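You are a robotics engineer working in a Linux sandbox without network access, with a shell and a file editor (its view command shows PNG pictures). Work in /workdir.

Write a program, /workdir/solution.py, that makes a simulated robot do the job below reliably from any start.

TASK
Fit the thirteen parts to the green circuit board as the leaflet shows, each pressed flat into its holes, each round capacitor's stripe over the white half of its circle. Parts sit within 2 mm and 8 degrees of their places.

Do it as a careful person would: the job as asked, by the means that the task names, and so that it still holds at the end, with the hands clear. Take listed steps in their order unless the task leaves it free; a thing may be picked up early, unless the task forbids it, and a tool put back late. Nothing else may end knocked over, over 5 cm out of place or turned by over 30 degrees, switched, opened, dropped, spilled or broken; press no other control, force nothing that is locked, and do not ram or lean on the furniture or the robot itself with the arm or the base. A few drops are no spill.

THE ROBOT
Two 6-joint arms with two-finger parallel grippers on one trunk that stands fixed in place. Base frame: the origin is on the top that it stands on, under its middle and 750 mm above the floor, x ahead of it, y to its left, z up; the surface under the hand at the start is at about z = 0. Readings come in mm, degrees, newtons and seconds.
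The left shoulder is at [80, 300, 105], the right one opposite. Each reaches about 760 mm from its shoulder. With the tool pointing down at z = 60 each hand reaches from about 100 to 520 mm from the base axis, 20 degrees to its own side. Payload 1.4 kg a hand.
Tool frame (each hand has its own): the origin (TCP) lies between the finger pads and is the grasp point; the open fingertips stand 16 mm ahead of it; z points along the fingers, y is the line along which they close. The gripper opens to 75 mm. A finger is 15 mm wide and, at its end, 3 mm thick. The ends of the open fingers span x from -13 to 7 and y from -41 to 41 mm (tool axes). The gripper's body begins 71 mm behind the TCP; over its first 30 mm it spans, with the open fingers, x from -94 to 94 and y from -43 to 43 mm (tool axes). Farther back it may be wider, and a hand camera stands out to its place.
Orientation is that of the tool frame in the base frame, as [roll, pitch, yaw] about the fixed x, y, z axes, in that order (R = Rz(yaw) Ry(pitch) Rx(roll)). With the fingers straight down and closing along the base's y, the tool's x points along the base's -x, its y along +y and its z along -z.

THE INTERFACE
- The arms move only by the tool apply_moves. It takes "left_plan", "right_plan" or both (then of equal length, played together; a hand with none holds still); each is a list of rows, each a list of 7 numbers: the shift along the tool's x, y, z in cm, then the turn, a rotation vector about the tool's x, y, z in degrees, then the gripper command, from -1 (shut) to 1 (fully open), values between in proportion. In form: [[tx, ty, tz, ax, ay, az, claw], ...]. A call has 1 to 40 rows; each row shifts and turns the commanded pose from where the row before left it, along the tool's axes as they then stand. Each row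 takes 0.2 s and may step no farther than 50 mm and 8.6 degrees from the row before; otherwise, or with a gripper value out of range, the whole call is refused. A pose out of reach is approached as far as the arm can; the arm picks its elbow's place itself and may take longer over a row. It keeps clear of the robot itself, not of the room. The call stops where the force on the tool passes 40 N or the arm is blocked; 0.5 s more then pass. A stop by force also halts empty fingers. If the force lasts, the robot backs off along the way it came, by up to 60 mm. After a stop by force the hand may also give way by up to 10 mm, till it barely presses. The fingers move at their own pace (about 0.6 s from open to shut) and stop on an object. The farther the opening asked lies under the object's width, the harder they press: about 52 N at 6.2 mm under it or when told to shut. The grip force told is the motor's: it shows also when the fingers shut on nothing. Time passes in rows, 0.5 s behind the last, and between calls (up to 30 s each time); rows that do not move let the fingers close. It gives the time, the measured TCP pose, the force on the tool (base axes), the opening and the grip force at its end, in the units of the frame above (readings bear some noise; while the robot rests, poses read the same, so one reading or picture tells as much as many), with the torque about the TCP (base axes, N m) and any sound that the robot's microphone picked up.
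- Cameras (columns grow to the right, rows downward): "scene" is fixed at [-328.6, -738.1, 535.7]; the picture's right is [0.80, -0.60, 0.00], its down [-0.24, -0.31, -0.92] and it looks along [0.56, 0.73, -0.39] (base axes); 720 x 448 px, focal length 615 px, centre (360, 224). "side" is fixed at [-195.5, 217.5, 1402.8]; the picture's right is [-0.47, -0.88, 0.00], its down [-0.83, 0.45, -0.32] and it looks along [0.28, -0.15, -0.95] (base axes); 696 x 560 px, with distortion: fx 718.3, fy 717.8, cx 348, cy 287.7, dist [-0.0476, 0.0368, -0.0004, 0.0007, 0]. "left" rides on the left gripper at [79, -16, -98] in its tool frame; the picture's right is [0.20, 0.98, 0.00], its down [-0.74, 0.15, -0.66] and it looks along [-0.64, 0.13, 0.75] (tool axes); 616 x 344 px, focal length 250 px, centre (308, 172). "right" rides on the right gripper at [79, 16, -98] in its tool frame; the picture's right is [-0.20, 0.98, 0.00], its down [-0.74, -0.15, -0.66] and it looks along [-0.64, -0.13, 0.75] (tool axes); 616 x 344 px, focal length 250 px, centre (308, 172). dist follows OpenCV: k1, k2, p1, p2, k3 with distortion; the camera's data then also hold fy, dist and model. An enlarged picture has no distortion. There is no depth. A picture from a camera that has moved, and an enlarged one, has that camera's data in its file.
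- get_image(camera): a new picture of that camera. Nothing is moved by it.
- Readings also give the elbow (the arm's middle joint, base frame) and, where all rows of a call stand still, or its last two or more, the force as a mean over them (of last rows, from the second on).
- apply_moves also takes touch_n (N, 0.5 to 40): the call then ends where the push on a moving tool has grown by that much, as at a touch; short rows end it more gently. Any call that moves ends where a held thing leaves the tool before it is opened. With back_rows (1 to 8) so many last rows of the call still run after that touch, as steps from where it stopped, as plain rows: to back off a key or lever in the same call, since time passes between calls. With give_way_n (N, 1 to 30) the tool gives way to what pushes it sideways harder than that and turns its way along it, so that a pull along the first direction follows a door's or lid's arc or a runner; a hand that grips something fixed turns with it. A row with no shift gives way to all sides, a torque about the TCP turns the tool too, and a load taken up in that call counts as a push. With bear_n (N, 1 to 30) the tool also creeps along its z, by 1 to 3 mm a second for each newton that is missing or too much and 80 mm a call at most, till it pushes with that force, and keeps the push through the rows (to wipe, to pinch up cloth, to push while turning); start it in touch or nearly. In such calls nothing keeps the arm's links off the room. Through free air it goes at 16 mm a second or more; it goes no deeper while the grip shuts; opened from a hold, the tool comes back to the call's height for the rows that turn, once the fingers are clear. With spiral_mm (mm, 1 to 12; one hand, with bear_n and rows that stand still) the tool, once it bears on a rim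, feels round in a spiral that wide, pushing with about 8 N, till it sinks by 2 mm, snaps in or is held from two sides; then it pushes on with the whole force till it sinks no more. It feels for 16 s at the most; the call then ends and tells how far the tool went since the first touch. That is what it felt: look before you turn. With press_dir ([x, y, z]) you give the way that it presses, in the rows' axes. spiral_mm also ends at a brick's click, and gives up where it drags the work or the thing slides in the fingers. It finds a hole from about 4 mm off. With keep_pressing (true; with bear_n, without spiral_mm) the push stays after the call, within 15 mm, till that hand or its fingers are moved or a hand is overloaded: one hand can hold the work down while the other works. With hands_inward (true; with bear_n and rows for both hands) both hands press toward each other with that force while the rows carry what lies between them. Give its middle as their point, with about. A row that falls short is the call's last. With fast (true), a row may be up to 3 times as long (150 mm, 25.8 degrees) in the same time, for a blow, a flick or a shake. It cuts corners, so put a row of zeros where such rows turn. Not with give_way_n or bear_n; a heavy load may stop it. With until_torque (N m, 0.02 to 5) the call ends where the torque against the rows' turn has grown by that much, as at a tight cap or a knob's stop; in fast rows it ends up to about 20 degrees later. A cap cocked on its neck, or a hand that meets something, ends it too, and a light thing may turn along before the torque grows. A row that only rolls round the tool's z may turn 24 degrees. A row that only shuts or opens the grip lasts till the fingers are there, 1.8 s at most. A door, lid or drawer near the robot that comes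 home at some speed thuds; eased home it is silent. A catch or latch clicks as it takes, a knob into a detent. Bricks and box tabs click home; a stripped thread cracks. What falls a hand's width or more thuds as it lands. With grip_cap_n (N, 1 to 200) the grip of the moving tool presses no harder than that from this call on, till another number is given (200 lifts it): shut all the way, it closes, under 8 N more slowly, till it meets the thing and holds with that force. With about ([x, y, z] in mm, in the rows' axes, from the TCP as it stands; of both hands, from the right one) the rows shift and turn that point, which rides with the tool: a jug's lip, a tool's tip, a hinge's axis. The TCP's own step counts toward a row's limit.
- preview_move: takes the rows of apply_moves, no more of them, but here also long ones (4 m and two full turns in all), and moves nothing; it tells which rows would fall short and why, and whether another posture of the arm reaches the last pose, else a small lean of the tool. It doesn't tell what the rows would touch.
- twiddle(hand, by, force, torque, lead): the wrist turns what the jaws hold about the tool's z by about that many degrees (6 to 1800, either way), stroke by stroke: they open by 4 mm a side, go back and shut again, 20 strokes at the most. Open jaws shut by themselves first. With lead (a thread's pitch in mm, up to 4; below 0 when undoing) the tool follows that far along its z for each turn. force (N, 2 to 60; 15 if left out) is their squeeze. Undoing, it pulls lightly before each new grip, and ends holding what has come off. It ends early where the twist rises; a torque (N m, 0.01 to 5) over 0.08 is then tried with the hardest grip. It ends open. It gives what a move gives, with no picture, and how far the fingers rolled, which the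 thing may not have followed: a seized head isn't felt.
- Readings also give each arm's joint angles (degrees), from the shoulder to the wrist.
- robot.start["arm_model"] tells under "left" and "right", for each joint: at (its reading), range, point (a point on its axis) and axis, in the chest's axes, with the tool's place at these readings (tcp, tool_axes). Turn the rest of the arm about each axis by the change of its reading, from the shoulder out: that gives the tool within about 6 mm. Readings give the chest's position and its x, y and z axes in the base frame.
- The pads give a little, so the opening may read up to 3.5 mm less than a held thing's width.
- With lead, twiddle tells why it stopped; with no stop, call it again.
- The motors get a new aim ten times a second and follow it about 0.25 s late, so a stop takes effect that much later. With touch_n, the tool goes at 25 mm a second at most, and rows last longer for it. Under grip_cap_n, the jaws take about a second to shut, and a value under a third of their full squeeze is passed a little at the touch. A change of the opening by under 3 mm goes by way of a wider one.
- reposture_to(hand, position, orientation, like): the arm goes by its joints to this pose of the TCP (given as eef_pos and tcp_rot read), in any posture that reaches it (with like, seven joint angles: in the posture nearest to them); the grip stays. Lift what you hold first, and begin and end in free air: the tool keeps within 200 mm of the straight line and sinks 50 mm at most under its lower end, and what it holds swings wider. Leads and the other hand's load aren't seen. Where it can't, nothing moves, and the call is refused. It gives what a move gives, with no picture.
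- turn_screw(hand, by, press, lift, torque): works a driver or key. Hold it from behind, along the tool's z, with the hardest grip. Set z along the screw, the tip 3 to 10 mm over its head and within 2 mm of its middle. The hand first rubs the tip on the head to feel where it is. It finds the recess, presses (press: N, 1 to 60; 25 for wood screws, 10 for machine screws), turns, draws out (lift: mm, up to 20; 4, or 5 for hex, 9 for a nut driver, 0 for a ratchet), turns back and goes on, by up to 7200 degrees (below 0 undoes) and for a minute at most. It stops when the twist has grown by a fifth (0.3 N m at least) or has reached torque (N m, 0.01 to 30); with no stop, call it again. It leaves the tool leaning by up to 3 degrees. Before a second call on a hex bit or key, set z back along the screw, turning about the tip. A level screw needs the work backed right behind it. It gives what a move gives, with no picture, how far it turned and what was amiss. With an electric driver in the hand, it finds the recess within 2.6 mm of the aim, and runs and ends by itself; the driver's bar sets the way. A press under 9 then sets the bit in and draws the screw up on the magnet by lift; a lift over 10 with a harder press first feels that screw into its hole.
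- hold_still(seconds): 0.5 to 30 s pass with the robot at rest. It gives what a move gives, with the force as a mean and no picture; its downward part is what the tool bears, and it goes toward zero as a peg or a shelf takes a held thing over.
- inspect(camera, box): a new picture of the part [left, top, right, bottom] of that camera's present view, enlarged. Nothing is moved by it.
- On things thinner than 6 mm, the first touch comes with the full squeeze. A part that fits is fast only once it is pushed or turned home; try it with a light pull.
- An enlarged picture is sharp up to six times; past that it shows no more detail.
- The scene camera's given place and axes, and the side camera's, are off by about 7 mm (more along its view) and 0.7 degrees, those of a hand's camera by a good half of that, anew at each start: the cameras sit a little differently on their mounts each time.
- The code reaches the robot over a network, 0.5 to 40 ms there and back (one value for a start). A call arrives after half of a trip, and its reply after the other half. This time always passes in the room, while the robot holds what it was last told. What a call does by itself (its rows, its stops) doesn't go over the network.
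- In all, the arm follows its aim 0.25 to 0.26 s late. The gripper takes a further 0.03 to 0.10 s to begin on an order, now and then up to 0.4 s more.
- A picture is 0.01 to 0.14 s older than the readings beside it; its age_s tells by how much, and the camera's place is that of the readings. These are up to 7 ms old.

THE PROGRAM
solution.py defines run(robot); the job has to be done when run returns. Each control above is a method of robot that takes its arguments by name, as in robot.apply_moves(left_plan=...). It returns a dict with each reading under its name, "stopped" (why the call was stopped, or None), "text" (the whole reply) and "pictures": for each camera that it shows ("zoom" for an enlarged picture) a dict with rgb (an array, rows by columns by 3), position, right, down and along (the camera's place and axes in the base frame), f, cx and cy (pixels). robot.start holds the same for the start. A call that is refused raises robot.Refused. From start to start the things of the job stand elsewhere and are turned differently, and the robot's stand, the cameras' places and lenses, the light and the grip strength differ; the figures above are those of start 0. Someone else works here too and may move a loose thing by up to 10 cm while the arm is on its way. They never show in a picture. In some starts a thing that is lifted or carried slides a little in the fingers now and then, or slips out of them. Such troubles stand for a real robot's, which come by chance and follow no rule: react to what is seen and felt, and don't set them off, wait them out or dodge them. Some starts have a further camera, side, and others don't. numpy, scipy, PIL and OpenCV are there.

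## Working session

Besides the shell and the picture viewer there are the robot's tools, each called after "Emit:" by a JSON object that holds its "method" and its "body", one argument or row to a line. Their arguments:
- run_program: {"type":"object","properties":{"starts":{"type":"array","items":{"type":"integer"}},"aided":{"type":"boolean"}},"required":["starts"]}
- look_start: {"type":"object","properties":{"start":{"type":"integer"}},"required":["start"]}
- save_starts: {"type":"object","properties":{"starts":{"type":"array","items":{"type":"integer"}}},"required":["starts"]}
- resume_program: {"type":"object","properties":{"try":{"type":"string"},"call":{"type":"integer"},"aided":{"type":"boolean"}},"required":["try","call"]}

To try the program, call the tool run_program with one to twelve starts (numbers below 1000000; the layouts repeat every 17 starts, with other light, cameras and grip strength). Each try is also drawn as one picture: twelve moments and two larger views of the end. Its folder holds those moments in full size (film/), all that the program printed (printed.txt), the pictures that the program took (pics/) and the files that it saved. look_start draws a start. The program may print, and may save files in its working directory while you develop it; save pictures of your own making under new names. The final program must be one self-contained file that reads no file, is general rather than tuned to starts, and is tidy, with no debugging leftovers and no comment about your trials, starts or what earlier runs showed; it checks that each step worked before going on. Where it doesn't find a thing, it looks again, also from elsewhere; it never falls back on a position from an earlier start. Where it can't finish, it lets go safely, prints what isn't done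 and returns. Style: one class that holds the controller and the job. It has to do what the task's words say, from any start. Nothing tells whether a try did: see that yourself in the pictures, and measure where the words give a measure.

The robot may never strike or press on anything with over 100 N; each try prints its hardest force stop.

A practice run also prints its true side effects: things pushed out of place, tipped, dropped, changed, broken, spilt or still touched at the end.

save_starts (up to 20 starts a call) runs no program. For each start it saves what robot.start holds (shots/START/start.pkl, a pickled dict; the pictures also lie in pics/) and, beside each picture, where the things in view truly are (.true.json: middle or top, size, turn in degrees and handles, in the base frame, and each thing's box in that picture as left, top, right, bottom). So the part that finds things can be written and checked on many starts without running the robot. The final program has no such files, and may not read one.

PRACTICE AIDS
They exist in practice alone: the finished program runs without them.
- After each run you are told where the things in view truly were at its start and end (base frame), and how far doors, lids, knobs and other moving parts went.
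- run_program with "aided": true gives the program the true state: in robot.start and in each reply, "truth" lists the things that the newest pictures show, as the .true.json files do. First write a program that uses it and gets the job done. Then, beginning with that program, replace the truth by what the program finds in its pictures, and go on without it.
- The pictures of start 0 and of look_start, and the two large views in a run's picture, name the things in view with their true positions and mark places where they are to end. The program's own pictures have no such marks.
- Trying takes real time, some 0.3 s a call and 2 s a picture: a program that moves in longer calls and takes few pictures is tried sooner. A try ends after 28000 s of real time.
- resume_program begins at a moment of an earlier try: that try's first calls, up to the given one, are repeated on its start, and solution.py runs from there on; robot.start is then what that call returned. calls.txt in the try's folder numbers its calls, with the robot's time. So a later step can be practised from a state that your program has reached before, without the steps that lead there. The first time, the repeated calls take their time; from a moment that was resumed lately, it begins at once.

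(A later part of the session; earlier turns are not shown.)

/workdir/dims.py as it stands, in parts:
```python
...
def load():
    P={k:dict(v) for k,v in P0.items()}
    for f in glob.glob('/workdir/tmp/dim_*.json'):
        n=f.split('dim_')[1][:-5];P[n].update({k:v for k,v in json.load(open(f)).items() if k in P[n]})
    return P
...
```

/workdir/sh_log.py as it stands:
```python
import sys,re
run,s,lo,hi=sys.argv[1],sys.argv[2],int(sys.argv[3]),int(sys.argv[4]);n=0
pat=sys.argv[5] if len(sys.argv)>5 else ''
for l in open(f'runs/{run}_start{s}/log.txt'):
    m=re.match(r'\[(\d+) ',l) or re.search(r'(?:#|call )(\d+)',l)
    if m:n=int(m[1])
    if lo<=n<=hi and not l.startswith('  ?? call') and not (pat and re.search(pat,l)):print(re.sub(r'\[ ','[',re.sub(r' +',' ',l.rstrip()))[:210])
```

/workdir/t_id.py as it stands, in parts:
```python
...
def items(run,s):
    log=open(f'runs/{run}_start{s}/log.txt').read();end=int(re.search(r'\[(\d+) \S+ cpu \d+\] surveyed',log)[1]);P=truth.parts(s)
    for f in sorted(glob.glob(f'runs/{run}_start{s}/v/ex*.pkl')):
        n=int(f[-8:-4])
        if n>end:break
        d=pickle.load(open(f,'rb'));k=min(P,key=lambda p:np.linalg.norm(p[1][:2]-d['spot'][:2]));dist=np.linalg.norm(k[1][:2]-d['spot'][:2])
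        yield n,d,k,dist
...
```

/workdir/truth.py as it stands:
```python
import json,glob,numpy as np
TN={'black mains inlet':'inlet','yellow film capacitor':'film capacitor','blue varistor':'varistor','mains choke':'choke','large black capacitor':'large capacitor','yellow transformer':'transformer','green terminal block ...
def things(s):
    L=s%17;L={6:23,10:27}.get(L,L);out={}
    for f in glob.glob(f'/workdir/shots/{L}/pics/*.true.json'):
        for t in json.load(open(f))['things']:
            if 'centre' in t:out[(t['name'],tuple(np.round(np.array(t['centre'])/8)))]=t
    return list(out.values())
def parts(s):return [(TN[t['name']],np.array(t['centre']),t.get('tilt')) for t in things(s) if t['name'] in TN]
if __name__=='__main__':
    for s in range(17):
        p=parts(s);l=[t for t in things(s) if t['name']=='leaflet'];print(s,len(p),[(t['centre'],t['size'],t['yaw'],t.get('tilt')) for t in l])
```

View /workdir/tmp/a.png

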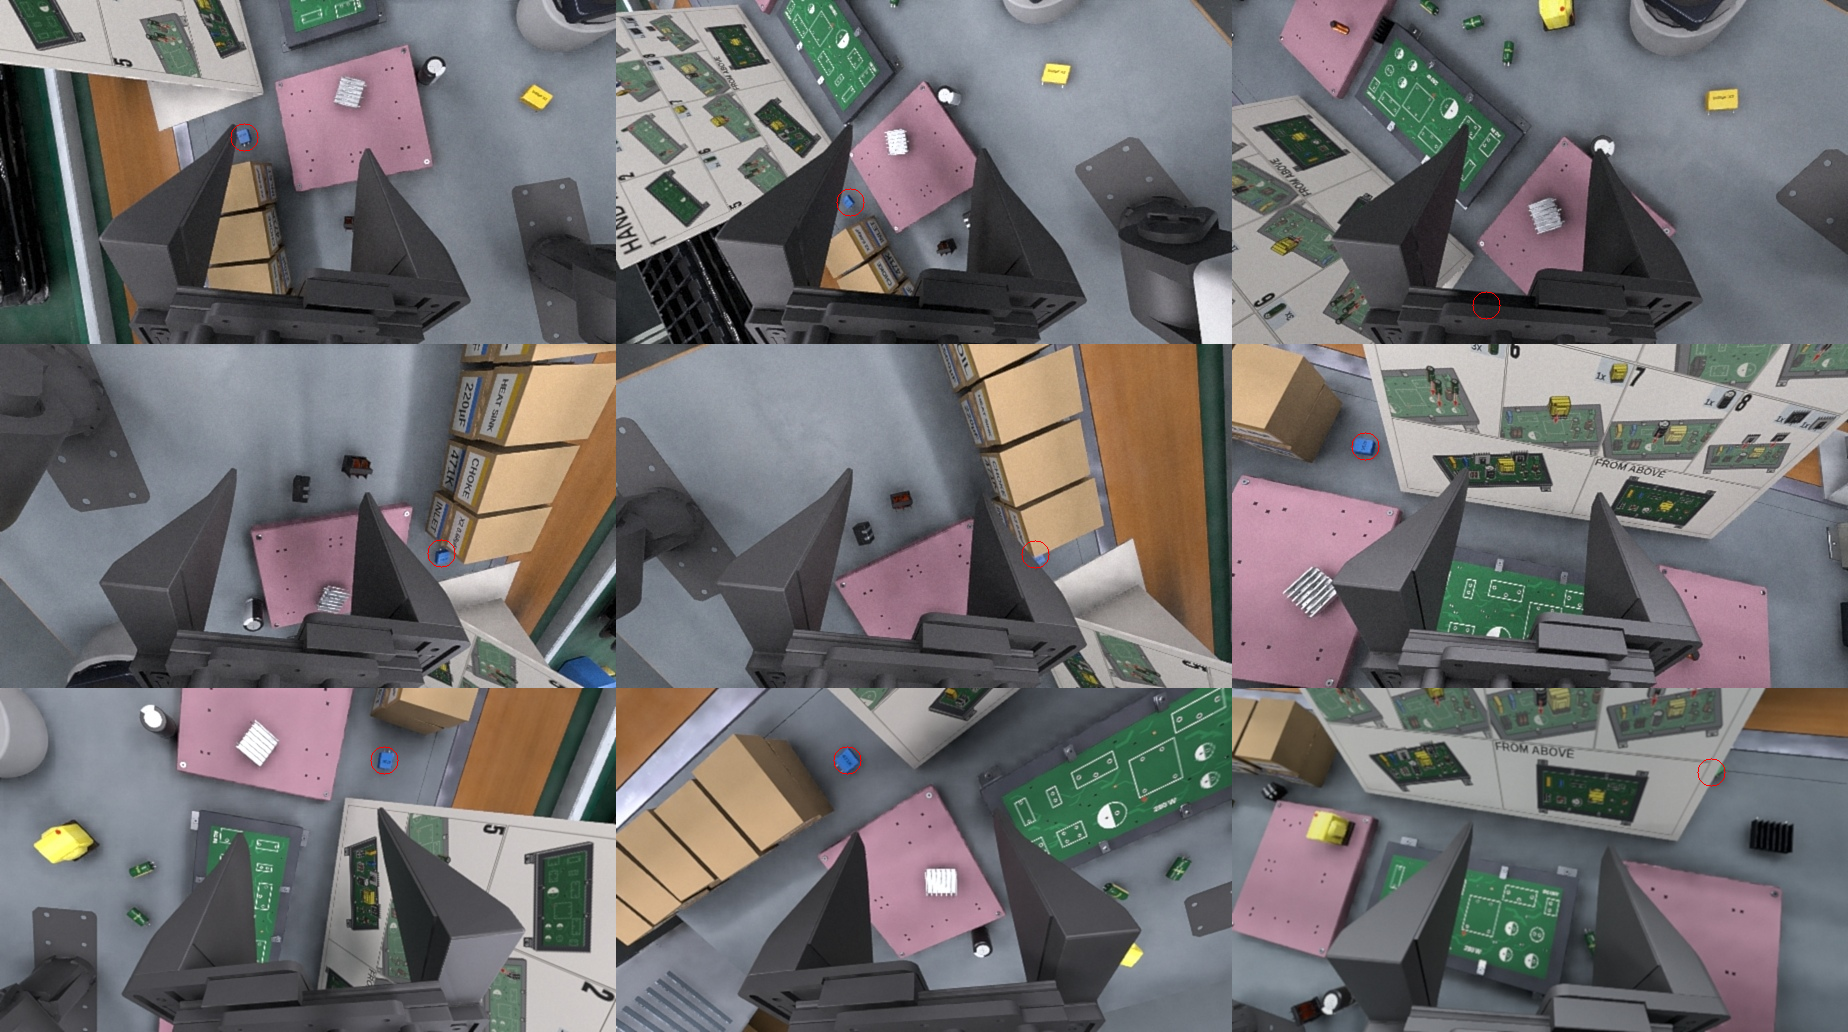

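```bash
cd /workdir && export OMP_NUM_THREADS=1 && python3 - <<'E'
import truth
for s,n in ((13,'silver'),(16,'film'),(15,'inlet'),(15,'terminal'),(6,'film'),(13,'film')):
    print(s,[{k:v for k,v in t.items() if k!='box'} for t in truth.things(s) if n in t['name']])
E
grep "examine" runs/029_start81/log.txt | head -24 | cut -c1-170; cat t_ex.py | head -40; cat src/e_search.py
```

```text
13 [{'name': 'silver heat sink', 'centre': [159.0, 266.0, 10.0], 'size': [36.0, 14.0, 37.0], 'yaw': 52.0, 'tilt': 89, 'foot_top_z': [-4.0, 24.0]}]
16 [{'name': 'yellow film capacitor', 'centre': [295.0, 766.0, 14.0], 'size': [10.0, 26.0, 24.0], 'yaw': -83.0, 'tilt': 126, 'foot_top_z': [0.0, 29.0]}]
15 [{'name': 'black mains inlet', 'centre': [379.0, 374.0, 8.0], 'size': [16.0, 24.0, 20.0], 'yaw': -127.0, 'tilt': 90, 'foot_top_z': [0.0, 16.0]}]
15 [{'name': 'green terminal block', 'centre': [495.0, -226.0, 6.0], 'size': [12.0, 16.0, 20.0], 'yaw': 13.0, 'tilt': 90, 'foot_top_z': [0.0, 12.0]}]
6 [{'name': 'yellow film capacitor', 'centre': [36.0, 73.0, 5.0], 'size': [10.0, 26.0, 24.0], 'yaw': -109.0, 'tilt': 90, 'foot_top_z': [0.0, 10.0]}]
13 [{'name': 'yellow film capacitor', 'centre': [419.0, 213.0, 5.0], 'size': [10.0, 26.0, 24.0], 'yaw': 115.0, 'tilt': 90, 'foot_top_z': [0.0, 10.0]}]
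[205 250s cpu 15] examine [99. 80.  0.] transformer [100.  82.  17.] up [-0.01  0.    1.  ] sup 0.52 col 0.85 score 409 lead 70.1
[211 258s cpu 17] examine [174.  -7.   0.] black heat sink [173.  -6.   6.] up [0. 1. 0.] sup 0.57 col 0.92 score 399 lead 21.9
[218 266s cpu 19] examine [111. -19.   0.] choke [111. -18.  12.] up [-0.  0.  1.] sup 0.48 col 0.84 score 181 lead 220.3
[224 274s cpu 21] examine [144. 200.   0.] large capacitor [147. 204.  13.] up [-0.84  0.54 -0.  ] sup 0.62 col 0.56 score 255 lead 71.1
[230 282s cpu 23] examine [195. 314.   0.] inlet [199. 321.   8.] up [0.33 0.02 0.94] sup 0.51 col 0.70 score 158 lead 26.4
[236 287s cpu 25] examine [159. 269.   0.] silver heat sink [155. 264.   8.] up [0.44 0.9  0.  ] sup 0.58 col 0.09 score 186 lead 24.2
[242 297s cpu 26] examine [327. 365.   0.] varistor [332. 368.   4.] up [-1.   -0.   -0.01] sup 0.66 col 0.97 score 179 lead 43.0
[250 307s cpu 30] examine [ 306. -502.    0.] nothing 2
[256 316s cpu 31] examine [ 330. -511.    0.] nothing 2
[262 321s cpu 32] examine [ 246. -349.    0.] small capacitor [ 246. -349.   18.] up [ 0.13 -0.99 -0.01] sup 0.64 col 0.50 score 126 lead 29.2
[268 327s cpu 33] examine [ 426. -295.    0.] small capacitor [ 426. -294.    5.] up [-0.07 -1.    0.01] sup 0.71 col 0.61 score 152 lead 41.7
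[275 334s cpu 34] examine [ 216. -160.    0.] coil [ 217. -162.    7.] up [ 0.31 -0.95 -0.01] sup 0.66 col 0.86 score 134 lead 86.4
[281 341s cpu 35] examine [  90. -175.    0.] small capacitor [  94. -172.    6.] up [-0.06 -1.   -0.  ] sup 0.70 col 0.45 score 146 lead 51.0
[287 348s cpu 36] examine [  84. -112.    0.] terminal [  88. -113.    3.] up [-1.    0.01 -0.01] sup 0.67 col 0.91 score 158 lead 45.0
[296 363s cpu 38] examine [ -45. -256.   -0.] nothing 2
[305 388s cpu 41] examine [ -24. -277.   -0.] nothing 2
[314 405s cpu 44] examine [ 180. -343.    0.] nothing 2
[321 412s cpu 46] examine [ 180. -190.    0.] nothing 2
[327 421s cpu 48] examine [ 360. -346.    0.] nothing 2
[333 428s cpu 49] examine [ 366. -499.    0.] nothing 2
[341 440s cpu 51] examine [ -45. -259.   -0.] nothing 2
[350 457s cpu 54] examine [ 330. -511.    0.] nothing 2
[358 467s cpu 55] examine [180. 149.   0.] nothing 2
[364 476s cpu 57] examine [357. 143.   0.] nothing 2
from dev import *
def load_view(d):
    v=Record(**{k:x for k,x in d.items() if k!='jpg'});v.rgb=cv2.imdecode(d['jpg'],1)[:,:,::-1].copy();v.tones=None;return v
if __name__=='__main__':
    ims=[]
    for f in sorted(glob.glob(sys.argv[1]+'/v/ex*.pkl'))[:8]:
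        d=pickle.load(open(f,'rb'))
        for x in d['views']:
            v=load_view(x);im=v.rgb[:,:,::-1].copy();p=project(v,np.r_[d['spot'][:2],d['floor']+10])[0]
            cv2.circle(im,tuple(p.astype(int).tolist()),4,(0,0,255),1);cv2.putText(im,f[-10:-4]+' '+v.hand+' '+d['kinds'][0]+' '+str(v.white.round(2)),(5,20),0,.6,(0,0,255),2);ims.append(cv2.resize(im,None,fx=.55,fy=.55))
    cv2.imwrite('tmp/a.png',np.vstack([np.hstack(ims[i:i+4]) for i in range(0,len(ims)-3,4)]))


# ---------------------------------------------------------------- searching for a model's pose

def ramp(x, low, high):
    return np.clip((x - low) / (high - low), 0, 1)


def grey_tint(rgb):
    """The tint that a camera gives to grey things."""
    pixels = rgb[::4, ::4].reshape(-1, 3) + 3.0
    tints = pixels / pixels.mean(1, keepdims=True)
    return np.median(tints[np.ptp(tints, axis=1) < 0.35], axis=0)


def paint_odds(rgb, white, level):
    """For each paint, how much each pixel's colour speaks for it, from -1 to 1.

    white is the bench's tint in this camera, level its brightness in this picture.
    """
    hue, tint, value = cv2.split(cv2.cvtColor((rgb.astype(np.float32) + 3) / white.astype(np.float32), cv2.COLOR_RGB2HSV))
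    bright = value / level

    def coloured(middle, half, least, full):
        return ramp(np.abs(wrap(hue - middle)), half + 10, half) * ramp(tint, least, full)

    grey = ramp(tint, 0.42, 0.25)
    glare = ramp(rgb.min(-1), 200, 235)
    odds = {"dark": grey * (1.7 * ramp(bright, 0.9, 0.4) + 0.3) - 1,
            "metal": grey * (1 + 0.3 * ramp(bright, 1.1, 1.4)) - 1,
            "light": grey * (0.4 + 0.6 * ramp(bright, 0.4, 0.8) + 0.6 * ramp(bright, 1.0, 1.4)) - 1,
            "yellow": np.maximum(2 * coloured(52, 14, 0.1, 0.3), 1.2 * glare) - 1,
            "blue": 2 * coloured(208, 12, 0.2, 0.4) - 1,
            "green": 2 * coloured(132, 25, 0.12, 0.3) - 1,
            "cream": np.maximum(2 * coloured(50, 16, 0.1, 0.22), glare) - 1,
            "copper": 2 * coloured(20, 12, 0.2, 0.4) - 1,
            "red": 2 * coloured(358, 10, 0.3, 0.5) - 1}
    return np.stack([odds[name] for name in PAINTS], -1).astype(np.float32)


def close_up(view, centre, half, grain=0.25):
    """A square cut from a view, aimed at a point and so many mm to the pixel there."""
    eye = view.camera[:3, 3]
    along = unit(centre - eye)
    right = unit(np.cross(view.camera[:3, 1], along))
    size = 2 * int(half / grain)
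    cut = Record(camera=pose(np.stack([right, np.cross(along, right), along], 1), eye),
                 f=np.linalg.norm(centre - eye) / grain, centre=np.full(2, size / 2 - 0.5))
    lens = [np.array([[v.f, 0, v.centre[0]], [0, v.f, v.centre[1]], [0, 0, 1]]) for v in (view, cut)]
    warp = lens[0] @ view.camera[:3, :3].T @ cut.camera[:3, :3] @ np.linalg.inv(lens[1])
    flags = cv2.INTER_LINEAR | cv2.WARP_INVERSE_MAP
    cut.rgb, cut.tones = (cv2.warpPerspective(a, warp, (size, size), flags=flags, borderMode=cv2.BORDER_REPLICATE)
                          for a in (view.rgb, tones(view)))
    steps = np.linspace(-half, half, 48)
    grid = centre + (steps[:, None, None] * cut.camera[:3, 1] + steps[:, None] * right).reshape(-1, 3)
    valid = (in_picture(view, project(view, grid)[0]) & unscreened(view, grid)).reshape(48, 48).astype(np.uint8)
    cut.valid = cv2.resize(cv2.erode(valid, np.ones((3, 3))), (size, size), interpolation=cv2.INTER_NEAREST).astype(np.float32)
    return cut


def cue_maps(view, centre, half):
    """Coarse maps of edge directions and of paints around a point."""
    cut = close_up(view, centre, half)
    gx, gy = (cv2.Sobel(cut.tones, cv2.CV_32F, *d, scale=0.25) for d in ((1, 0), (0, 1)))
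    field = np.dstack([(gx * gx - gy * gy).sum(-1), 2 * (gx * gy).sum(-1)])
    field *= (cut.valid / (np.linalg.norm(field, axis=-1) + 2 * EDGE_STEP ** 2))[..., None]
    size = (len(field) // 2,) * 2
    field, rgb, valid = (cv2.resize(a, size, interpolation=cv2.INTER_AREA) for a in (field, cut.rgb, cut.valid))
    value = (rgb / view.white).max(-1)
    grey = (valid > 0.5) & ((rgb / view.white).min(-1) > 0.8 * value)
    level = np.percentile(value[grey], 65) if grey.sum() > 50 else np.median(value)
    paints = paint_odds(rgb, view.white, level) * valid[..., None]
    lines = []
    for blur in (3.2, 1.6):
        spread = cv2.GaussianBlur(field, (0, 0), blur) * (1.7 * blur)
        spread /= np.maximum(np.linalg.norm(spread, axis=-1, keepdims=True), 1)
        lines.append(np.dstack([spread, valid]))
    return Record(camera=cut.camera, f=cut.f / 2, centre=np.full(2, size[0] / 2 - 0.5), size=size[0], lines=lines,
                  paints=paints, soft_paints=cv2.blur(paints, (5, 5)))


def spiral_directions(count):
    k = np.arange(count) + 0.5
    z, a = 1 - 2 * k / count, k * np.pi * (3 - 5 ** 0.5)
    return np.c_[np.sqrt(1 - z * z) * np.cos(a), np.sqrt(1 - z * z) * np.sin(a), z]


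OUTLOOKS = spiral_directions(140).astype(np.float32)
PAINT_WORTH = 0.12


def sketches(model):
    """For each way to look at a model, a few points that stand for its edges and faces."""
    if model.sketches is None:
        def spread(weight, count):
            return np.searchsorted(np.cumsum(weight), (np.arange(count) + 0.5) * weight.sum() / count)

        rows = []
        for outlook in OUTLOOKS:
            points, along, weight = seen_edges(model, model.middle + 170 * outlook)
            spots, area, paint = seen_spots(model, model.middle + 170 * outlook)
            e, s = spread(weight, 48), spread(area, 32)
            rows.append((np.r_[points[e] - model.middle, spots[s] - model.middle, along[e]].T, weight.sum(), area.sum(), paint[s]))
        columns = [np.array(c) for c in zip(*rows)]
        model.sketches = Record(points=columns[0].astype(np.float32), length=columns[1], area=columns[2], paint=columns[3])
    return model.sketches


def rough_scores(model, turns, middles, maps, level):
    """How well many poses of a model, given by their turns and middles, fit the coarse maps."""
    sketch = sketches(model)
    total = np.zeros(len(turns))
    for m in maps:
        R = (m.camera[:3, :3].T @ turns).astype(np.float32)
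        t = ((middles - m.camera[:3, 3]) @ m.camera[:3, :3]).astype(np.float32)
        outlook = np.argmin(np.einsum("ni,nij->nj", t, R) @ OUTLOOKS.T, axis=1)
        local = R @ sketch.points[outlook]
        points = local[:, :, :80] + t[:, :, None]
        pixels = np.clip(points[:, :2] * (np.float32(m.f) / points[:, 2:]) + np.float32(m.size / 2), 0, m.size - 1).astype(np.int32)
        index = pixels[:, 1] * m.size + pixels[:, 0]
        dx, dy = local[:, 0, 80:], local[:, 1, 80:]
        line = m.lines[level].reshape(-1, 3).take(index[:, :48], axis=0)
        fit = (line[..., 0] * (dy * dy - dx * dx) - 2 * line[..., 1] * dx * dy) / (dx * dx + dy * dy + 1e-3) - 0.25 * line[..., 2]
        paint = m.soft_paints.ravel().take(index[:, 48:] * len(PAINTS) + sketch.paint[outlook])
        total += fit.mean(1) * sketch.length[outlook] + PAINT_WORTH * paint.mean(1) * sketch.area[outlook]
    return total


def climb(model, turns, middles, maps, rng, keep=6, swing=12.0):
    """Improve the best of many trial poses by random steps; gives the best few that differ, and their scores."""
    scores = rough_scores(model, turns, middles, maps, 0)
    for count, level, size in ((40, 0, 1.0), (30, 0, 0.7), (20, 1, 0.45), (12, 1, 0.3), (keep, 1, 0.0)):
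        order, chosen = np.argsort(-scores)[:400], []
        while len(order) and len(chosen) < count:
            k = order[0]
            chosen.append(k)
            near = angle_between(turns[order], turns[k]) < 1.2 * swing
            order = order[~(near & (np.linalg.norm(middles[order] - middles[k], axis=1) < 4))]
        turns, middles, scores = turns[chosen], middles[chosen], scores[chosen]
        if size:
            steps = rng.normal(size=(len(chosen), 28, 6)) * size * rng.uniform(0.2, 1, (len(chosen), 28, 1))
            steps[:, 0] = 0
            turns = (rot(steps[..., 3:] * swing) @ turns[:, None]).reshape(-1, 3, 3)
            middles = (steps[..., :3] * 3 + middles[:, None]).reshape(-1, 3)
            scores = rough_scores(model, turns, middles, maps, level)
    return pose(turns, middles - turns @ model.middle), scores


def best_slide(model, T, view, cues, doubt):
    """The sideways shift at which a model fits a view's coarse maps best."""
    steps = np.linspace(-3, 3, 21) * doubt
    grid = np.stack(np.meshgrid(steps, steps), -1).reshape(-1, 2)
    middles = carry(T, [model.middle]) + grid @ view.camera[:3, :2].T
    scores = rough_scores(model, np.tile(T[:3, :3], (len(grid), 1, 1)), middles, [cues], 1)
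    return grid[np.argmax(scores - 1.5 * ((grid / doubt) ** 2).sum(1))]


def paint_score(model, fit, maps):
    """The colours' evidence for a fitted pose, and the area that it rests on."""
    total = seen = 0.0
    for m, slide in zip(maps, fit.slides):
        spots, area, paint = seen_spots(model, carry(inv(fit.pose), [m.camera[:3, 3]])[0])
        pixels = project(m, carry(fit.pose, spots) + m.camera[:3, :2] @ slide)[0]
        x, y = np.clip(np.round(pixels), 0, m.size - 1).astype(int).T
        total += m.paints[y, x, paint] @ (area * np.where(paint == PAINTS.index("red"), 4, 1))
        seen += m.lines[0][y, x, 2] @ area
    return total, max(seen, 1.0)


def polish(model, T, views, maps, stages, prior=None, slides=None):
    if slides is None:
        slides = np.array([best_slide(model, T, view, cues, view.doubt) for view, cues in zip(views, maps)])
    fit = refine(model, T, views, stages, prior, slides)
    if fit:
        total, seen = paint_score(model, fit, maps)
        fit.colour, fit.score = total / seen, fit.evidence + PAINT_WORTH * total
    return fit


def best_fit(fits):
    return max(filter(None, fits), key=lambda fit: fit.score, default=None)


def settle_twins(kind, fit, views, maps):
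    """Try the poses in which a part's body looks alike, and keep the best; its lead tells how clear that is."""
    model = kind.model
    poses = fit.pose @ kind.twins
    if kind.round:
        scores = rough_scores(model, poses[:, :3, :3], carry(poses, [model.middle])[:, 0], maps, 1).reshape(2, -1)
        peaks = (scores >= np.roll(scores, 1, 1)) & (scores >= np.roll(scores, -1, 1))
        poses = poses.reshape(2, -1, 4, 4)[np.arange(2)[:, None], np.argsort(np.where(peaks, -scores, 1e9))[:, :3]].reshape(-1, 4, 4)
    fits = [fit] + [polish(model, T, views, maps, WIDE[2:] + FINE[:1], slides=fit.slides) for T in poses]
    best = best_fit(fits)
    rival = best_fit(f for f in fits if f and angle_between(f.pose, best.pose @ kind.symmetries).min() > 25)
    lead = best.score - (rival.score if rival else 0)
    best = polish(model, best.pose, views, maps, FINE, slides=best.slides)
    if best:
        best.lead = lead
    return best


def rough_poses(kind, maps, centre, floor, rng, doubt=4.0, count=2400):
    """Likely poses of a part that lies about a point, most of them at rest on a floor of that height."""
    rests = kind.rests[rng.integers(len(kind.rests), size=count)]
    middles = centre + doubt * rng.normal(size=(count, 3))
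    middles[:, 2] = floor + carry(rests, [kind.model.middle])[:, 0, 2]
    turns = axis_rot(2, rng.uniform(0, 360, count)) @ rests[:, :3, :3]
    askew = count // 3
    turns[:askew] = rot(22 * rng.normal(size=(askew, 3))) @ turns[:askew]
    middles[:askew, 2] += rng.uniform(0, 10, askew)
    return climb(kind.model, turns, middles, maps, rng)


def find_pose(kind, views, maps, poses):
    fit = best_fit(polish(kind.model, T, views, maps, WIDE[1:] + FINE[:1]) for T in poses)
    return fit and settle_twins(kind, fit, views, maps)


def improve(kind, fit, views, maps, rng):
    """Start anew from poses strewn about a middling fit, for as long as that finds better ones."""
    for _ in range(4):
        if not 0.28 < fit.support < 0.62:
            break
        middle = carry(fit.pose, [kind.model.middle])[0]
        poses = shift(middle) @ twist(rng.normal(size=(14, 6)) * (2.5, 2.5, 2.5, 5, 5, 5)) @ shift(-middle) @ fit.pose
        former, fit = fit, best_fit([fit, find_pose(kind, views, maps, poses)])
        if fit.score < former.score + 5:
            break
    return fit


def settle_roll(kind, fit, views, maps):
    """Try a round part's fit at every roll about its axis, and keep the best."""
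    covariance = doubts(fit.pose, (0.5, 0.5, 0.5), (2, 2, 15))
    poses = fit.pose @ pose(axis_rot(2, np.arange(0, 360 / len(kind.symmetries), 15)))
    return best_fit(polish(kind.model, T, views, maps, FINE[:1] + FINE, belief(T, covariance), fit.slides) for T in poses)


def pin_roll(kind, view, P):
    """How far a round part is rolled from the pose P, by the bright lines that its pins make in a view, and the weight of that."""
    body = follow_part(kind, Record(**{**vars(view), "doubt": 1e-3}), P, doubts(P, (2.5, 2.5, 2.5), (0.7, 0.7, 0.01)), 7)
    if not convincing(body):
        return 0.0, 0.0
    prior = belief(body.pose, doubts(P, (0.01, 0.01, 0.01), (0.01, 0.01, 12)))
    fit = refine(kind.legs, body.pose, [Record(**{**vars(view), "doubt": 0.4})], ((1.2, 0.6, 0.3), (1.0, 0.3, 0.15)), prior)
    if not fit or fit.support < 0.55:
        return 0.0, 0.0
    return rotvec(inv(P) @ fit.pose)[2], 1 / (0.8 + (P[:3, 2] @ fit.spread[3:, 3:] @ P[:3, 2] / 9) ** 2)


def convincing(fit, least=0.44):
    """Whether a fit shows a part that was expected there."""
    return bool(fit) and fit.support + 0.2 * max(fit.colour, 0) > least


def follow_part(kind, view, P, covariance, search):
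    """The best fit of a part in one view, near a pose P that is known with a covariance."""
    model, prior = kind.model, belief(P, covariance)
    maps = [cue_maps(view, carry(P, [model.middle])[0], model.radius + search + 3)]
    slid = shift(view.camera[:3, :2] @ best_slide(model, P, view, maps[0], search / 3)) @ P
    starts = ((P, FINE[:1] + FINE), (P, WIDE + FINE), (slid, WIDE[1:] + FINE))
    fits = [polish(model, T, [view], maps, stages, prior, np.zeros((1, 2))) for T, stages in starts]
    for fit in filter(None, fits):
        change = np.r_[(carry(fit.pose, [model.middle]) - carry(P, [model.middle]))[0], rotvec(fit.pose @ inv(P))]
        fit.score -= 0.5 * change @ prior[1] @ change
    return best_fit(fits)
```

```bash
cd /workdir && for s in 83 84 175 176 177; do echo == $s; grep -h -A40 "\] drag" runs/029_start$s/log.txt | grep "\] drag\|dragged\|examine\|plan " | grep -A3 "\] drag" | cut -c1-170 | grep -v "^--"; done | head -90
```

```text
== 83
[356 420s cpu 52] drag right cost 15.3 from [ 502. -223.    4.] step [20.  4.  0.] lean 42
    dragged to [ 522. -219.    4.]
[377 450s cpu 53] examine [ 522. -219.    4.] terminal [ 523. -215.    4.] up [-1.    0.01  0.  ] sup 0.70 col 0.91 score 159 lead 48.0
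[385 459s cpu 53] examine [ 524. -213.    4.] terminal [ 522. -217.    6.] up [-1.    0.01 -0.01] sup 0.69 col 0.90 score 156 lead 50.7
[485 583s cpu 60] drag left cost 6.5 from [383. 378.   7.] step [-20.  34.   0.] lean 32
    dragged to [362. 409.   7.]
[503 611s cpu 61] examine [362. 409.   7.] nothing 2
[526 641s cpu 64] examine [381. 403.   0.] inlet [380. 400.   8.] up [ 1.    0.01 -0.  ] sup 0.57 col 0.39 score 174 lead 26.6
[533 648s cpu 66] drag left cost 8.0 from [381. 402.   8.] step [-7. 19.  0.] lean 32
    dragged to [377. 417.   8.]
[547 673s cpu 67] examine [377. 417.   8.] inlet [379. 424.   6.] up [ 1.   -0.01  0.03] sup 0.54 col 0.50 score 175 lead 15.3
[547 673s cpu 67] drag left cost 6.3 from [380. 426.   6.] step [-10. -28.   0.] lean 26
    dragged to [374. 403.   6.]
[563 695s cpu 68] examine [374. 403.   6.] inlet [369. 401.   7.] up [ 0.99 -0.    0.11] sup 0.54 col 0.32 score 132 lead 22.8
[563 695s cpu 68] drag left cost 6.3 from [371. 402.   7.] step [-13. -15.   0.] lean 31
    dragged to [358. 388.   7.]
[578 712s cpu 69] examine [358. 388.   7.] inlet [358. 385.   8.] up [ 1.    0.   -0.01] sup 0.57 col 0.42 score 178 lead 23.8
   plan left cost 6.9 at [359. 387.   8.] up [ 1.    0.   -0.01] tip [-2.9  0.   7.3] lean 40 open 31
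== 84
[1408 1400s cpu 89] drag left cost 19.4 from [294. 767.  11.] step [20.  0.  0.] lean 24
    dragged to [314. 766.  11.]
[1424 1420s cpu 89] examine [314. 766.  11.] film capacitor [318. 769.  11.] up [ 0.85 -0.51 -0.15] sup 0.69 col 0.99 score 197 lead 32.4
[1424 1420s cpu 90] drag left cost 18.4 from [316. 770.  11.] step [20.  0.  0.] lean 29
    dragged to [335. 770.  11.]
[1439 1443s cpu 90] examine [335. 770.  11.] film capacitor [340. 772.   4.] up [ 1.   -0.   -0.01] sup 0.73 col 0.72 score 177 lead 22.3
[1439 1443s cpu 90] drag left cost 16.4 from [338. 772.   4.] step [-56.  20.   0.] lean 31
    dragged to [365. 760.   4.]
[1453 1459s cpu 91] examine [365. 760.   4.] film capacitor [340. 772.   4.] up [ 1.   -0.   -0.01] sup 0.72 col 0.98 score 190 lead 21.3
[1453 1459s cpu 91] drag left cost 16.8 from [338. 771.   4.] step [-79.  14.   0.] lean 31
    dragged to [262. 787.   4.]
[1472 1484s cpu 91] examine [262. 787.   4.] film capacitor [271. 774.   4.] up [ 1.   -0.01  0.01] sup 0.73 col 0.99 score 216 lead 23.6
   plan left cost 18.8 at [269. 772.   4.] up [ 1.   -0.01  0.01] tip [-0.6  0.  -3.5] lean 20 open 33
== 175
[974 1049s cpu 81] drag left cost 6.4 from [173. 262.   5.] step [ 0. 20.  0.] lean 13
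    dragged to [173. 280.   5.]
[989 1066s cpu 82] examine [173. 280.   5.] varistor [172. 273.   4.] up [1.   0.01 0.  ] sup 0.67 col 0.97 score 176 lead 41.5
   plan left cost 18.0 at [171. 275.   4.] up [1.   0.01 0.  ] tip [-1.2  0.  10.5] lean 20 open 32
[995 1073s cpu 82] drag left cost 6.5 from [172. 276.   4.] step [  3. -20.   0.] lean 16
    dragged to [174. 259.   4.]
[1009 1092s cpu 83] examine [174. 259.   4.] varistor [175. 254.   4.] up [ 1.    0.01 -0.01] sup 0.66 col 0.96 score 178 lead 44.2
   plan left cost 17.5 at [174. 256.   4.] up [ 1.    0.01 -0.01] tip [-3.  0.  8.] lean 1 open 32
== 176
[1325 1282s cpu 71] drag right cost 13.0 from [29. 69.  5.] step [-20.  -0.   0.] lean 42
    dragged to [10. 68.  5.]
[1343 1317s cpu 72] examine [10. 68.  5.] film capacitor [ 9. 73.  7.] up [ 1.  0. -0.] sup 0.73 col 0.98 score 256 lead 30.8
[1349 1324s cpu 73] examine [ 9. 71.  7.] film capacitor [ 9. 74.  5.] up [ 1. -0. -0.] sup 0.80 col 0.98 score 278 lead 32.8
[1380 1353s cpu 78] drag right cost 15.3 from [ 8. 72.  6.] step [-20.  -4.   0.] lean 47
    dragged to [-12.  68.   6.]
[1399 1395s cpu 78] examine [-12.  68.   6.] film capacitor [-13.  76.   6.] up [ 1.   -0.   -0.01] sup 0.77 col 0.98 score 260 lead 27.1
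[1405 1407s cpu 81] examine [-14.  74.   6.] film capacitor [-13.  77.   7.] up [ 1.    0.   -0.01] sup 0.74 col 0.98 score 258 lead 23.3
[1430 1438s cpu 88] drag left cost 9.0 from [-14.  74.   6.] step [75. 28.  0.] lean 38
    dragged to [ 61. 101.   6.]
[1449 1469s cpu 90] examine [ 61. 101.   6.] film capacitor [ 59. 116.   6.] up [-1.   -0.    0.01] sup 0.79 col 0.97 score 269 lead 32.5
   plan left cost 8.2 at [ 59. 114.   6.] up [-1.   -0.    0.01] tip [3.7 0.  8.1] lean 10 open 40
== 177
[1049 1137s cpu 100] drag left cost 4.9 from [ 37. 163.   4.] step [ 69. -41.   0.] lean 0
    dragged to [107. 122.   4.]
[1068 1170s cpu 102] examine [107. 122.   4.] varistor [117. 134.   3.] up [ 1.   -0.01 -0.02] sup 0.73 col 0.96 score 206 lead 28.8
   plan right cost 3.4 at [115. 134.   3.] up [ 1.   -0.01 -0.02] tip [-2.   0.   6.3] lean 9 open 32
```

```bash
cd /workdir && python3 sh_log.py 029 175 895 1075 'trail|board|measure|print' | cut -c1-190 | head -70
```

```text
[964 1026s cpu 77] FAILED inlet
[964 1026s cpu 77] ========= varistor
 plan right cost 8.0 at [173. 262. 5.] up [1. 0.07 0. ] tip [0.3 -0. 7.5] lean 30 open 32
[964 1026s cpu 77] pick
 ?? preview 967 right hand would fall short: row 29 (row 29: the arm would meet the other arm; short by 10.0 mm and 1.0 degrees; another posture of the arm reaches the last pose) of 31
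 TROUBLE NoWay no free way for the right arm @ ['advance', 'take', 'take', 'pick', 'pick', 'approach', 'travel']
 plan right cost 12.0 at [173. 262. 5.] up [1. 0.07 0. ] tip [0.3 -0. 7.5] lean 30 open 32
[967 1030s cpu 78] pick
 ?? preview 968 right hand would fall short: row 31 (row 31: the arm would meet the other arm; short by 8.0 mm and 1.0 degrees; another posture of the arm reaches the last pose) of 33
 TROUBLE NoWay no free way for the right arm @ ['advance', 'take', 'take', 'pick', 'pick', 'approach', 'travel']
 plan right cost 16.0 at [173. 262. 5.] up [1. 0.07 0. ] tip [0.3 -0. 7.5] lean 30 open 32
[968 1030s cpu 79] pick
 ?? preview 969 right hand would fall short: row 29 (row 29: the arm would meet the other arm; short by 12.0 mm and 1.0 degrees; another posture of the arm reaches the last pose) of 31
 TROUBLE NoWay no free way for the right arm @ ['advance', 'take', 'take', 'pick', 'pick', 'approach', 'travel']
 plan right cost 20.0 at [173. 262. 5.] up [1. 0.07 0. ] tip [0.3 -0. 7.5] lean 30 open 32
[969 1030s cpu 80] pick
 TROUBLE NoWay the right arm fell short @ ['advance', 'take', 'take', 'pick', 'pick', 'approach', 'travel', 'run_along']
 plan right cost 24.0 at [173. 262. 5.] up [1. 0.07 0. ] tip [0.3 -0. 7.5] lean 30 open 32
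[974 1049s cpu 81] drag left cost 6.4 from [173. 262. 5.] step [0. 20. 0.] lean 13
 land [0.39 -0.7 1.48 -0.29 0.1 -0.03] room 2 F [-0.2, -0.7, 1.8]
 dragged to [173. 280. 5.]
[989 1066s cpu 82] examine [173. 280. 5.] varistor [172. 273. 4.] up [1. 0.01 0. ] sup 0.67 col 0.97 score 176 lead 41.5
 plan left cost 18.0 at [171. 275. 4.] up [1. 0.01 0. ] tip [-1.2 0. 10.5] lean 20 open 32
[989 1066s cpu 82] pick
 #992 fit [-0.03 1.07 0.68 -4.07 -0.66 -1.29] sup 0.64 col 0.97 len 146 swell -1.3
 TROUBLE Stopped the left arm fell short @ ['advance', 'take', 'take', 'pick', 'pick', 'dock', 'dock', 'glide', 'glide', 'follow', 'follow']
[995 1073s cpu 82] drag left cost 6.5 from [172. 276. 4.] step [3. -20. 0.] lean 16
 land [0.25 0.48 0.24 -0.02 0.41 -0.05] room 1 F [-0.2, -1.0, 0.3]
 dragged to [174. 259. 4.]
[1009 1092s cpu 83] examine [174. 259. 4.] varistor [175. 254. 4.] up [1. 0.01 -0.01] sup 0.66 col 0.96 score 178 lead 44.2
 plan left cost 17.5 at [174. 256. 4.] up [1. 0.01 -0.01] tip [-3. 0. 8.] lean 1 open 32
[1009 1092s cpu 83] pick
 #1013 fit [-0.91 1.61 0.4 -0.62 0.61 -0.19] sup 0.74 col 0.98 len 132 swell -0.9
 land [0.47 -0.52 0.06 -0. 0.3 0.08] room -5 F [0.6, 0.1, 3.6]
 grasp opening 16.9 of 18.0 force 57
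 #1018 fit [-0.39 0.66 -0.45 -0.79 0.57 0.29] sup 0.77 col 0.96 len 85 swell 0.1
[1018 1108s cpu 84] put_down left
[1033 1129s cpu 85] examine [124. -81. 5.] varistor [122. -82. 5.] up [-1. 0.01 0.01] sup 0.75 col 0.43 score 154 lead 40.0
 plan right cost 5.0 at [122. -79. 5.] up [-1. 0.01 0.01] tip [1.9 0. 4.3] lean 21 open 32
[1033 1129s cpu 85] pick
 #1036 fit [-0.32 -0.94 0.77 0.7 0.65 -0.07] sup 0.78 col 0.92 len 129 swell -0.9
 land [0.5 0.21 -0.39 0.18 -0.15 -0.06] room -1 F [-1.4, -0.5, 1.8]
 grasp opening 16.6 of 18.0 force 57
 #1041 fit [-0.11 -0.35 -0. -0.22 0.38 -0.26] sup 0.79 col 0.76 len 74 swell -0.1
[1041 1141s cpu 86] hand_over right cost 3.1 taken tip [-0. 0.5 12.9] z [0. -0.17 -0.98]
 #1044 fit [-0.03 -0.35 -0.06 -0.44 -0.7 -0.41] sup 0.79 col -0.59 len 74 swell -0.1
 #1047 fit [0.19 1.03 0.98 0.22 -0.2 0.16] sup 0.70 col 0.97 len 84 swell -0.4
 #1049 fit [0.38 0.89 0.67 0.53 0.35 0.12] sup 0.69 col 0.96 len 83 swell -0.2
 land [1.81 2.79 -1.15 -0.22 0.29 -0.25] room -6 F [1.2, 2.5, 2.1]
 land [0.79 -1.39 -0.88 0.33 0.15 -0.38] room -6 F [1.2, 2.9, 2.8]
 grasp opening 6.8 of 8.0 force 56
 #1058 fit [-1.5 -0.56 -0.46 0.36 -0.92 0.28] sup 0.53 col 0.61 len 43 swell -0.5
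[1058 1161s cpu 86] insert left tip [0.5 2.8 12.9] z [0.01 -0.16 -0.99]
 #1064 fit [-0.08 -0.4 0.01 0.17 -0.99 0.52] sup 0.47 col 0.73 len 43 swell -0.4
 #1064 fit [-0.12 -0.4 0.08 0.19 -1. 0.47] sup 0.48 col 0.72 len 43 swell -0.3
 #1066 fit [-0.13 -0.36 -0.03 0.11 -0.23 0.56] sup 0.43 col 0.65 len 42 swell -0.0
 #1066 fit [-0.12 -0.42 -0.02 0.2 -0.18 0.83] sup 0.42 col 0.61 len 42 swell -0.0
 lookouts 70 [0.69 0.65 0.64]
 #1069 fit [0.01 -0.48 0.08 0.39 0.15 1.47] sup 0.42 col 0.69 len 40 swell -0.1
 #1069 fit [0.01 -0.54 0.11 0.45 0.21 1.74] sup 0.43 col 0.63 len 44 swell -0.1
 #1070 fit [3.75 0.28 4.42 -1.5 -2.34 1.52] sup 0.67 col 0.86 len 110 swell -1.8
 across depth 5.81 side 0.47 turn [2.96 1.03 -0.4 ]
```

```bash
cd /workdir && python3 sh_log.py 029 177 355 530 'trail|board|measure|print' | cut -c1-190 | head -90
```

```text
[355 414s cpu 49] examine [-39. -341. -0.] nothing 2
[363 429s cpu 52] examine [372. -455. 0.] nothing 2
[372 439s cpu 53] examine [441. -443. 0.] nothing 2
[378 446s cpu 55] examine [357. -473. 0.] nothing 2
[384 453s cpu 56] examine [321. -461. 0.] nothing 2
[390 460s cpu 57] examine [174. -224. 0.] nothing 2
[397 466s cpu 58] examine [177. -83. 0.] small capacitor [175. -77. 4.] up [0.4 0.92 -0.03] sup 0.60 col 0.86 score 133 lead 43.0
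[397 466s cpu 58] surveyed, lacking [] oddments 4
 plan left cost 8.6 at [4. -163. 5.] up [-1. -0.02 -0. ] tip [1.8 -0. -1.7] lean 20 open 30
[397 466s cpu 59] pick
 TROUBLE NoWay no free way for the left arm @ ['advance', 'take', 'take', 'pick', 'pick', 'approach', 'travel']
 plan left cost 12.8 at [4. -163. 5.] up [-1. -0.02 -0. ] tip [-1.7 0. -2.5] lean 20 open 30
[399 472s cpu 62] pick
 TROUBLE NoWay no free way for the left arm @ ['advance', 'take', 'take', 'pick', 'pick', 'approach', 'travel']
 plan left cost 16.1 at [4. -163. 5.] up [-1. -0.02 -0. ] tip [2.3 -0. 17.3] lean 20 open 30
[399 472s cpu 64] pick
 TROUBLE NoWay no free way for the left arm @ ['advance', 'take', 'take', 'pick', 'pick', 'approach', 'travel']
 plan left cost 17.7 at [4. -163. 5.] up [-1. -0.02 -0. ] tip [-1.7 0. -2.5] lean 20 open 30
[399 472s cpu 67] pick
 TROUBLE NoWay no free way for the left arm @ ['advance', 'take', 'take', 'pick', 'pick', 'approach', 'travel']
 plan left cost 21.0 at [4. -163. 5.] up [-1. -0.02 -0. ] tip [2.3 -0. 17.3] lean 20 open 30
[399 472s cpu 70] pick
 #402 fit [0.35 -0.58 -0. 0.96 -0.17 -0.27] sup 0.78 col 0.71 len 139 swell -0.1
 land [0.88 -2.51 0.6 0.09 0.03 -0.1 ] room -1 F [-1.3, -5.2, 0.6]
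 land [-1.08 1.63 -1.78 -0.01 -0.08 0.1 ] room 2 F [-1.1, -4.3, 0.5]
 land [0.2 -0.21 1.75 0.11 0.03 -0.1 ] room -2 F [-0.7, -5.9, 0.5]
 grasp opening 15.0 of 16.0 force 53
 #411 fit [0.07 0.35 0.66 0.32 -1.01 0.19] sup 0.72 col 0.47 len 76 swell -0.7
[411 505s cpu 73] hand_over left cost 13.6 taken tip [4.9 0. 4.1] z [-0.5 0. -0.87]
 #415 fit [-0.01 0.47 -0.04 0.02 -1.18 0.04] sup 0.78 col 0.59 len 76 swell -1.5
 #418 fit [1.07 -0.02 0.3 0.18 -0.36 0.24] sup 0.61 col 0.43 len 110 swell 0.1
 #420 fit [1.76 0.13 -0.66 -0.72 -0.04 0.25] sup 0.74 col 0.50 len 101 swell 0.5
 land [-0.5 1.63 -1.22 -0.03 0.32 -0.24] room 0 F [-0.3, -1.8, 3.0]
 land [0.1 -1.71 1.59 -0.17 0.01 0.23] room 1 F [-0.4, -1.6, 1.2]
 land [0.67 -0.07 -1.24 -0.03 -0.12 -0.31] room -0 F [-0.6, -1.3, 1.4]
 grasp opening 40.0 of 16.0 force 0
 TROUBLE Missing the right fingers missed the terminal @ ['advance', 'bring', 'bring', 'hand_over', 'hand_over', 'grasp', 'grasp']
[429 536s cpu 74] hand_over left cost 13.2 taken tip [4.9 0. 4.1] z [-0.5 0. -0.87]
 #435 fit [0.07 0.3 0.04 0.42 0.3 0.61] sup 0.81 col 0.51 len 77 swell -0.9
 #438 fit [-0.31 1.55 1.27 -0.42 -0.56 0.43] sup 0.57 col 0.33 len 116 swell -0.5
 #440 fit [1.35 2.02 -1.26 0.17 0.94 0.45] sup 0.71 col 0.41 len 88 swell 0.7
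 land [-1.61 -0.11 0.32 -0.11 -0.36 0.04] room 3 F [-0.4, -1.7, 2.0]
 land [1.45 -0.75 -0.05 0.14 -0.01 -0.24] room -0 F [-0.6, -0.7, 2.0]
 grasp opening 40.4 of 16.0 force 0
 TROUBLE Missing the right fingers missed the terminal @ ['advance', 'bring', 'bring', 'hand_over', 'hand_over', 'grasp', 'grasp']
[447 563s cpu 74] hand_over left cost 13.5 taken tip [4.9 0. 4.1] z [-0.5 0. -0.87]
 #453 fit [-0.02 0.35 -0.03 0.15 -0.12 0.53] sup 0.76 col 0.54 len 77 swell -1.4
 #457 fit [0.06 -1.2 1.92 0.03 -0.29 0.43] sup 0.63 col 0.48 len 112 swell -0.8
 #459 fit [1.98 -0.65 -1.03 -0.72 0.92 0.32] sup 0.69 col 0.52 len 87 swell 0.6
 land [0.67 1.56 -0.76 -0.63 0.01 0.13] room 1 F [1.1, -3.1, 0.9]
 land [2.1 -0.71 -0.47 -0.12 0.39 -0.31] room -0 F [0.4, -2.3, 0.9]
 land [-2.02 -0.23 0.73 -0.12 -0.15 0.17] room 4 F [1.4, -2.1, 0.6]
 land [0.75 0.05 -0.79 0.21 -0.02 -0.15] room 2 F [1.1, -2.4, 0.9]
 grasp opening 14.7 of 16.0 force 53
 #472 fit [1.62 0.05 1.44 0.06 1.12 0.26] sup 0.62 col 0.35 len 109 swell -0.5
[472 593s cpu 75] insert right tip [6.8 -0. 5.7] z [-0.48 0. -0.88]
 #478 fit [0.2 0.01 0.15 0.81 2.8 0.11] sup 0.59 col 0.44 len 117 swell -0.9
 #480 fit [0.41 0.1 0.28 0.19 3.1 0.15] sup 0.62 col 0.51 len 118 swell -0.3
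 lookouts 70 [0.81 0.8 0.79]
 #483 fit [-0.1 0.12 -0.02 0.12 -0.52 0.12] sup 0.59 col 0.45 len 118 swell -0.6
 #484 fit [-0.17 0.87 -1.38 -1.14 0.2 -0.42] sup 0.31 col 0.67 len 117 swell 0.2
 across depth -1.40 side 0.16 turn [0.03 -0.02 0.18]
 #491 fit [0.51 0.08 0.34 1.37 2.92 0.76] sup 0.64 col 0.51 len 120 swell -0.5
 #492 fit [-0.09 -0.08 0.11 -0.68 0.41 0.33] sup 0.31 col 0.65 len 118 swell -0.8
 across depth 0.15 side 0.02 turn [0.25 0.36 -0.05]
 #497 fit [0.46 0.25 0.32 0.49 2.92 0.47] sup 0.65 col 0.54 len 122 swell 0.3
 #498 fit [0.07 0.54 -0.9 0.36 -0.34 -1. ] sup 0.26 col 0.59 len 122 swell 1.0
 across failed the terminal doesn't show from the side
 #505 fit [0.48 0.13 0.29 0.95 3.22 0.77] sup 0.59 col 0.51 len 125 swell 1.1
 #506 fit [-0.08 0.13 -0.27 -0.57 0.17 0.01] sup 0.23 col 0.55 len 119 swell 0.0
 across failed the terminal doesn't show from the side
 line_up calls 34 miss 2.15 way 4.6 bias [1.5 -0.91 1.15 -1.37 1.05 1.5 ]
 press 5.0 kin [-0.16 -2.11 3.1 ] [0.4 0.07 1.68] F [-2.7, 0.7, 5.2]
 #521 fit [0.71 0.15 0.44 0.74 4.43 0.8 ] sup 0.56 col 0.46 len 126 swell 0.3
 #522 fit [-0.45 -0.45 0.49 0.03 -0.82 -0.47] sup 0.33 col 0.47 len 119 swell -0.0
 across depth 0.78 side 0.04 turn [-0.13 -0.23 0.21]
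 seat: off [-0.89 -2.25 2.06] turn [-0.13 4.8 1.92] unsure 0.3 out
 TROUBLE Trouble the right arm can't reach that far @ ['advance', 'bring', 'bring', 'insert', 'insert', 'glide', 'glide', 'straight']
[525 662s cpu 80] put_down right
```

```bash
cd /workdir && export OMP_NUM_THREADS=1 && grep -n "wall_blocks\|back_blocks" src/*.py *.py | cut -c1-160; python3 - <<'E'
import truth,json,glob
seen=set()
for s in range(17):
    for t in truth.things(s):
        if t['name'] not in truth.TN and t['name'] not in seen:
            seen.add(t['name']);print(s,{k:v for k,v in t.items() if k!='box'})
for f in glob.glob('shots/*/pics/*.true.json'):
    for t in json.load(open(f))['things']:
        if t['name'] not in truth.TN and t['name'] not in seen:
            seen.add(t['name']);print(f,t)
E
```

```text
src/j_bench.py:98:def wall_blocks(x, y, depth=110.0):
src/j_bench.py:103:def back_blocks(chart):
src/j_bench.py:114:            blocks += wall_blocks(x[front[first:k].min()] + CELL, ends)
src/m_control.py:49:        self.walls, self.leaflet = wall_blocks(385, 2000, -5), None
src/o_survey.py:125:            self.walls = [self.leaflet, *back_blocks(chart)]
src/o_survey.py:147:            self.walls = [self.leaflet, *back_blocks(chart)]
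solution.py:1401:def wall_blocks(x, y, depth=110.0):
solution.py:1406:def back_blocks(chart):
solution.py:1417:            blocks += wall_blocks(x[front[first:k].min()] + CELL, ends)
solution.py:1492:        self.walls, self.leaflet = wall_blocks(385, 2000, -5), None
solution.py:1998:            self.walls = [self.leaflet, *back_blocks(chart)]
solution.py:2020:            self.walls = [self.leaflet, *back_blocks(chart)]
t_pl3.py:7:    c.leaflet=L;c.walls=[L]+back_blocks(m)
t_sv3.py:16:    cells=bench_cells(c.board);m=chart_bench(vs,cells,c.fixtures+c.fixed[1:]);w=back_blocks(m)
t_sv5.py:5:    cells=bench_cells(c.board);m=chart_bench(vs,cells,c.fixtures+c.fixed[1:]);w=back_blocks(m)
t_sv6.py:5:    cells=bench_cells(c.board);m=chart_bench(vs,cells,c.fixtures+c.fixed[1:]);w=back_blocks(m) if back_blocks.__code__.co_argcount==1 else back_block
t_sv7.py:17:    run,s=a.split(':');s=int(s);c,L,m=remap(run,s);w=[L]+back_blocks(m)
0 {'name': 'small spares box', 'centre': [445.0, 299.0, 51.0], 'size': [58.0, 86.0, 34.0], 'yaw': -91.0, 'tilt': 0, 'foot_top_z': [34.0, 68.0]}
2 {'name': 'yellow-label wall adapter', 'centre': [346.0, -354.0, 13.0], 'size': [36.0, 26.0, 93.0], 'yaw': -94.0, 'tilt': 90, 'foot_top_z': [0.0, 26.0]}
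2 {'name': 'leaflet', 'centre': [482.0, 157.0, 133.0], 'size': [420.0, 193.0, 265.0], 'yaw': -90.0, 'tilt': 0, 'foot_top_z': [0.0, 265.0]}
2 {'name': 'yellow-ring barrel plug', 'centre': [352.0, -413.0, 6.0], 'size': [11.0, 11.0, 45.0], 'yaw': -94.0, 'tilt': 90, 'foot_top_z': [0.0, 11.0]}
4 {'name': 'red-label wall adapter', 'centre': [346.0, -189.0, 13.0], 'size': [36.0, 26.0, 93.0], 'yaw': -87.0, 'tilt': 90, 'foot_top_z': [0.0, 26.0]}
4 {'name': 'burn-in chart', 'centre': [609.0, -180.0, 94.0], 'size': [300.0, 148.0, 187.0], 'yaw': -90.0, 'tilt': 0, 'foot_top_z': [0.0, 187.0]}
```

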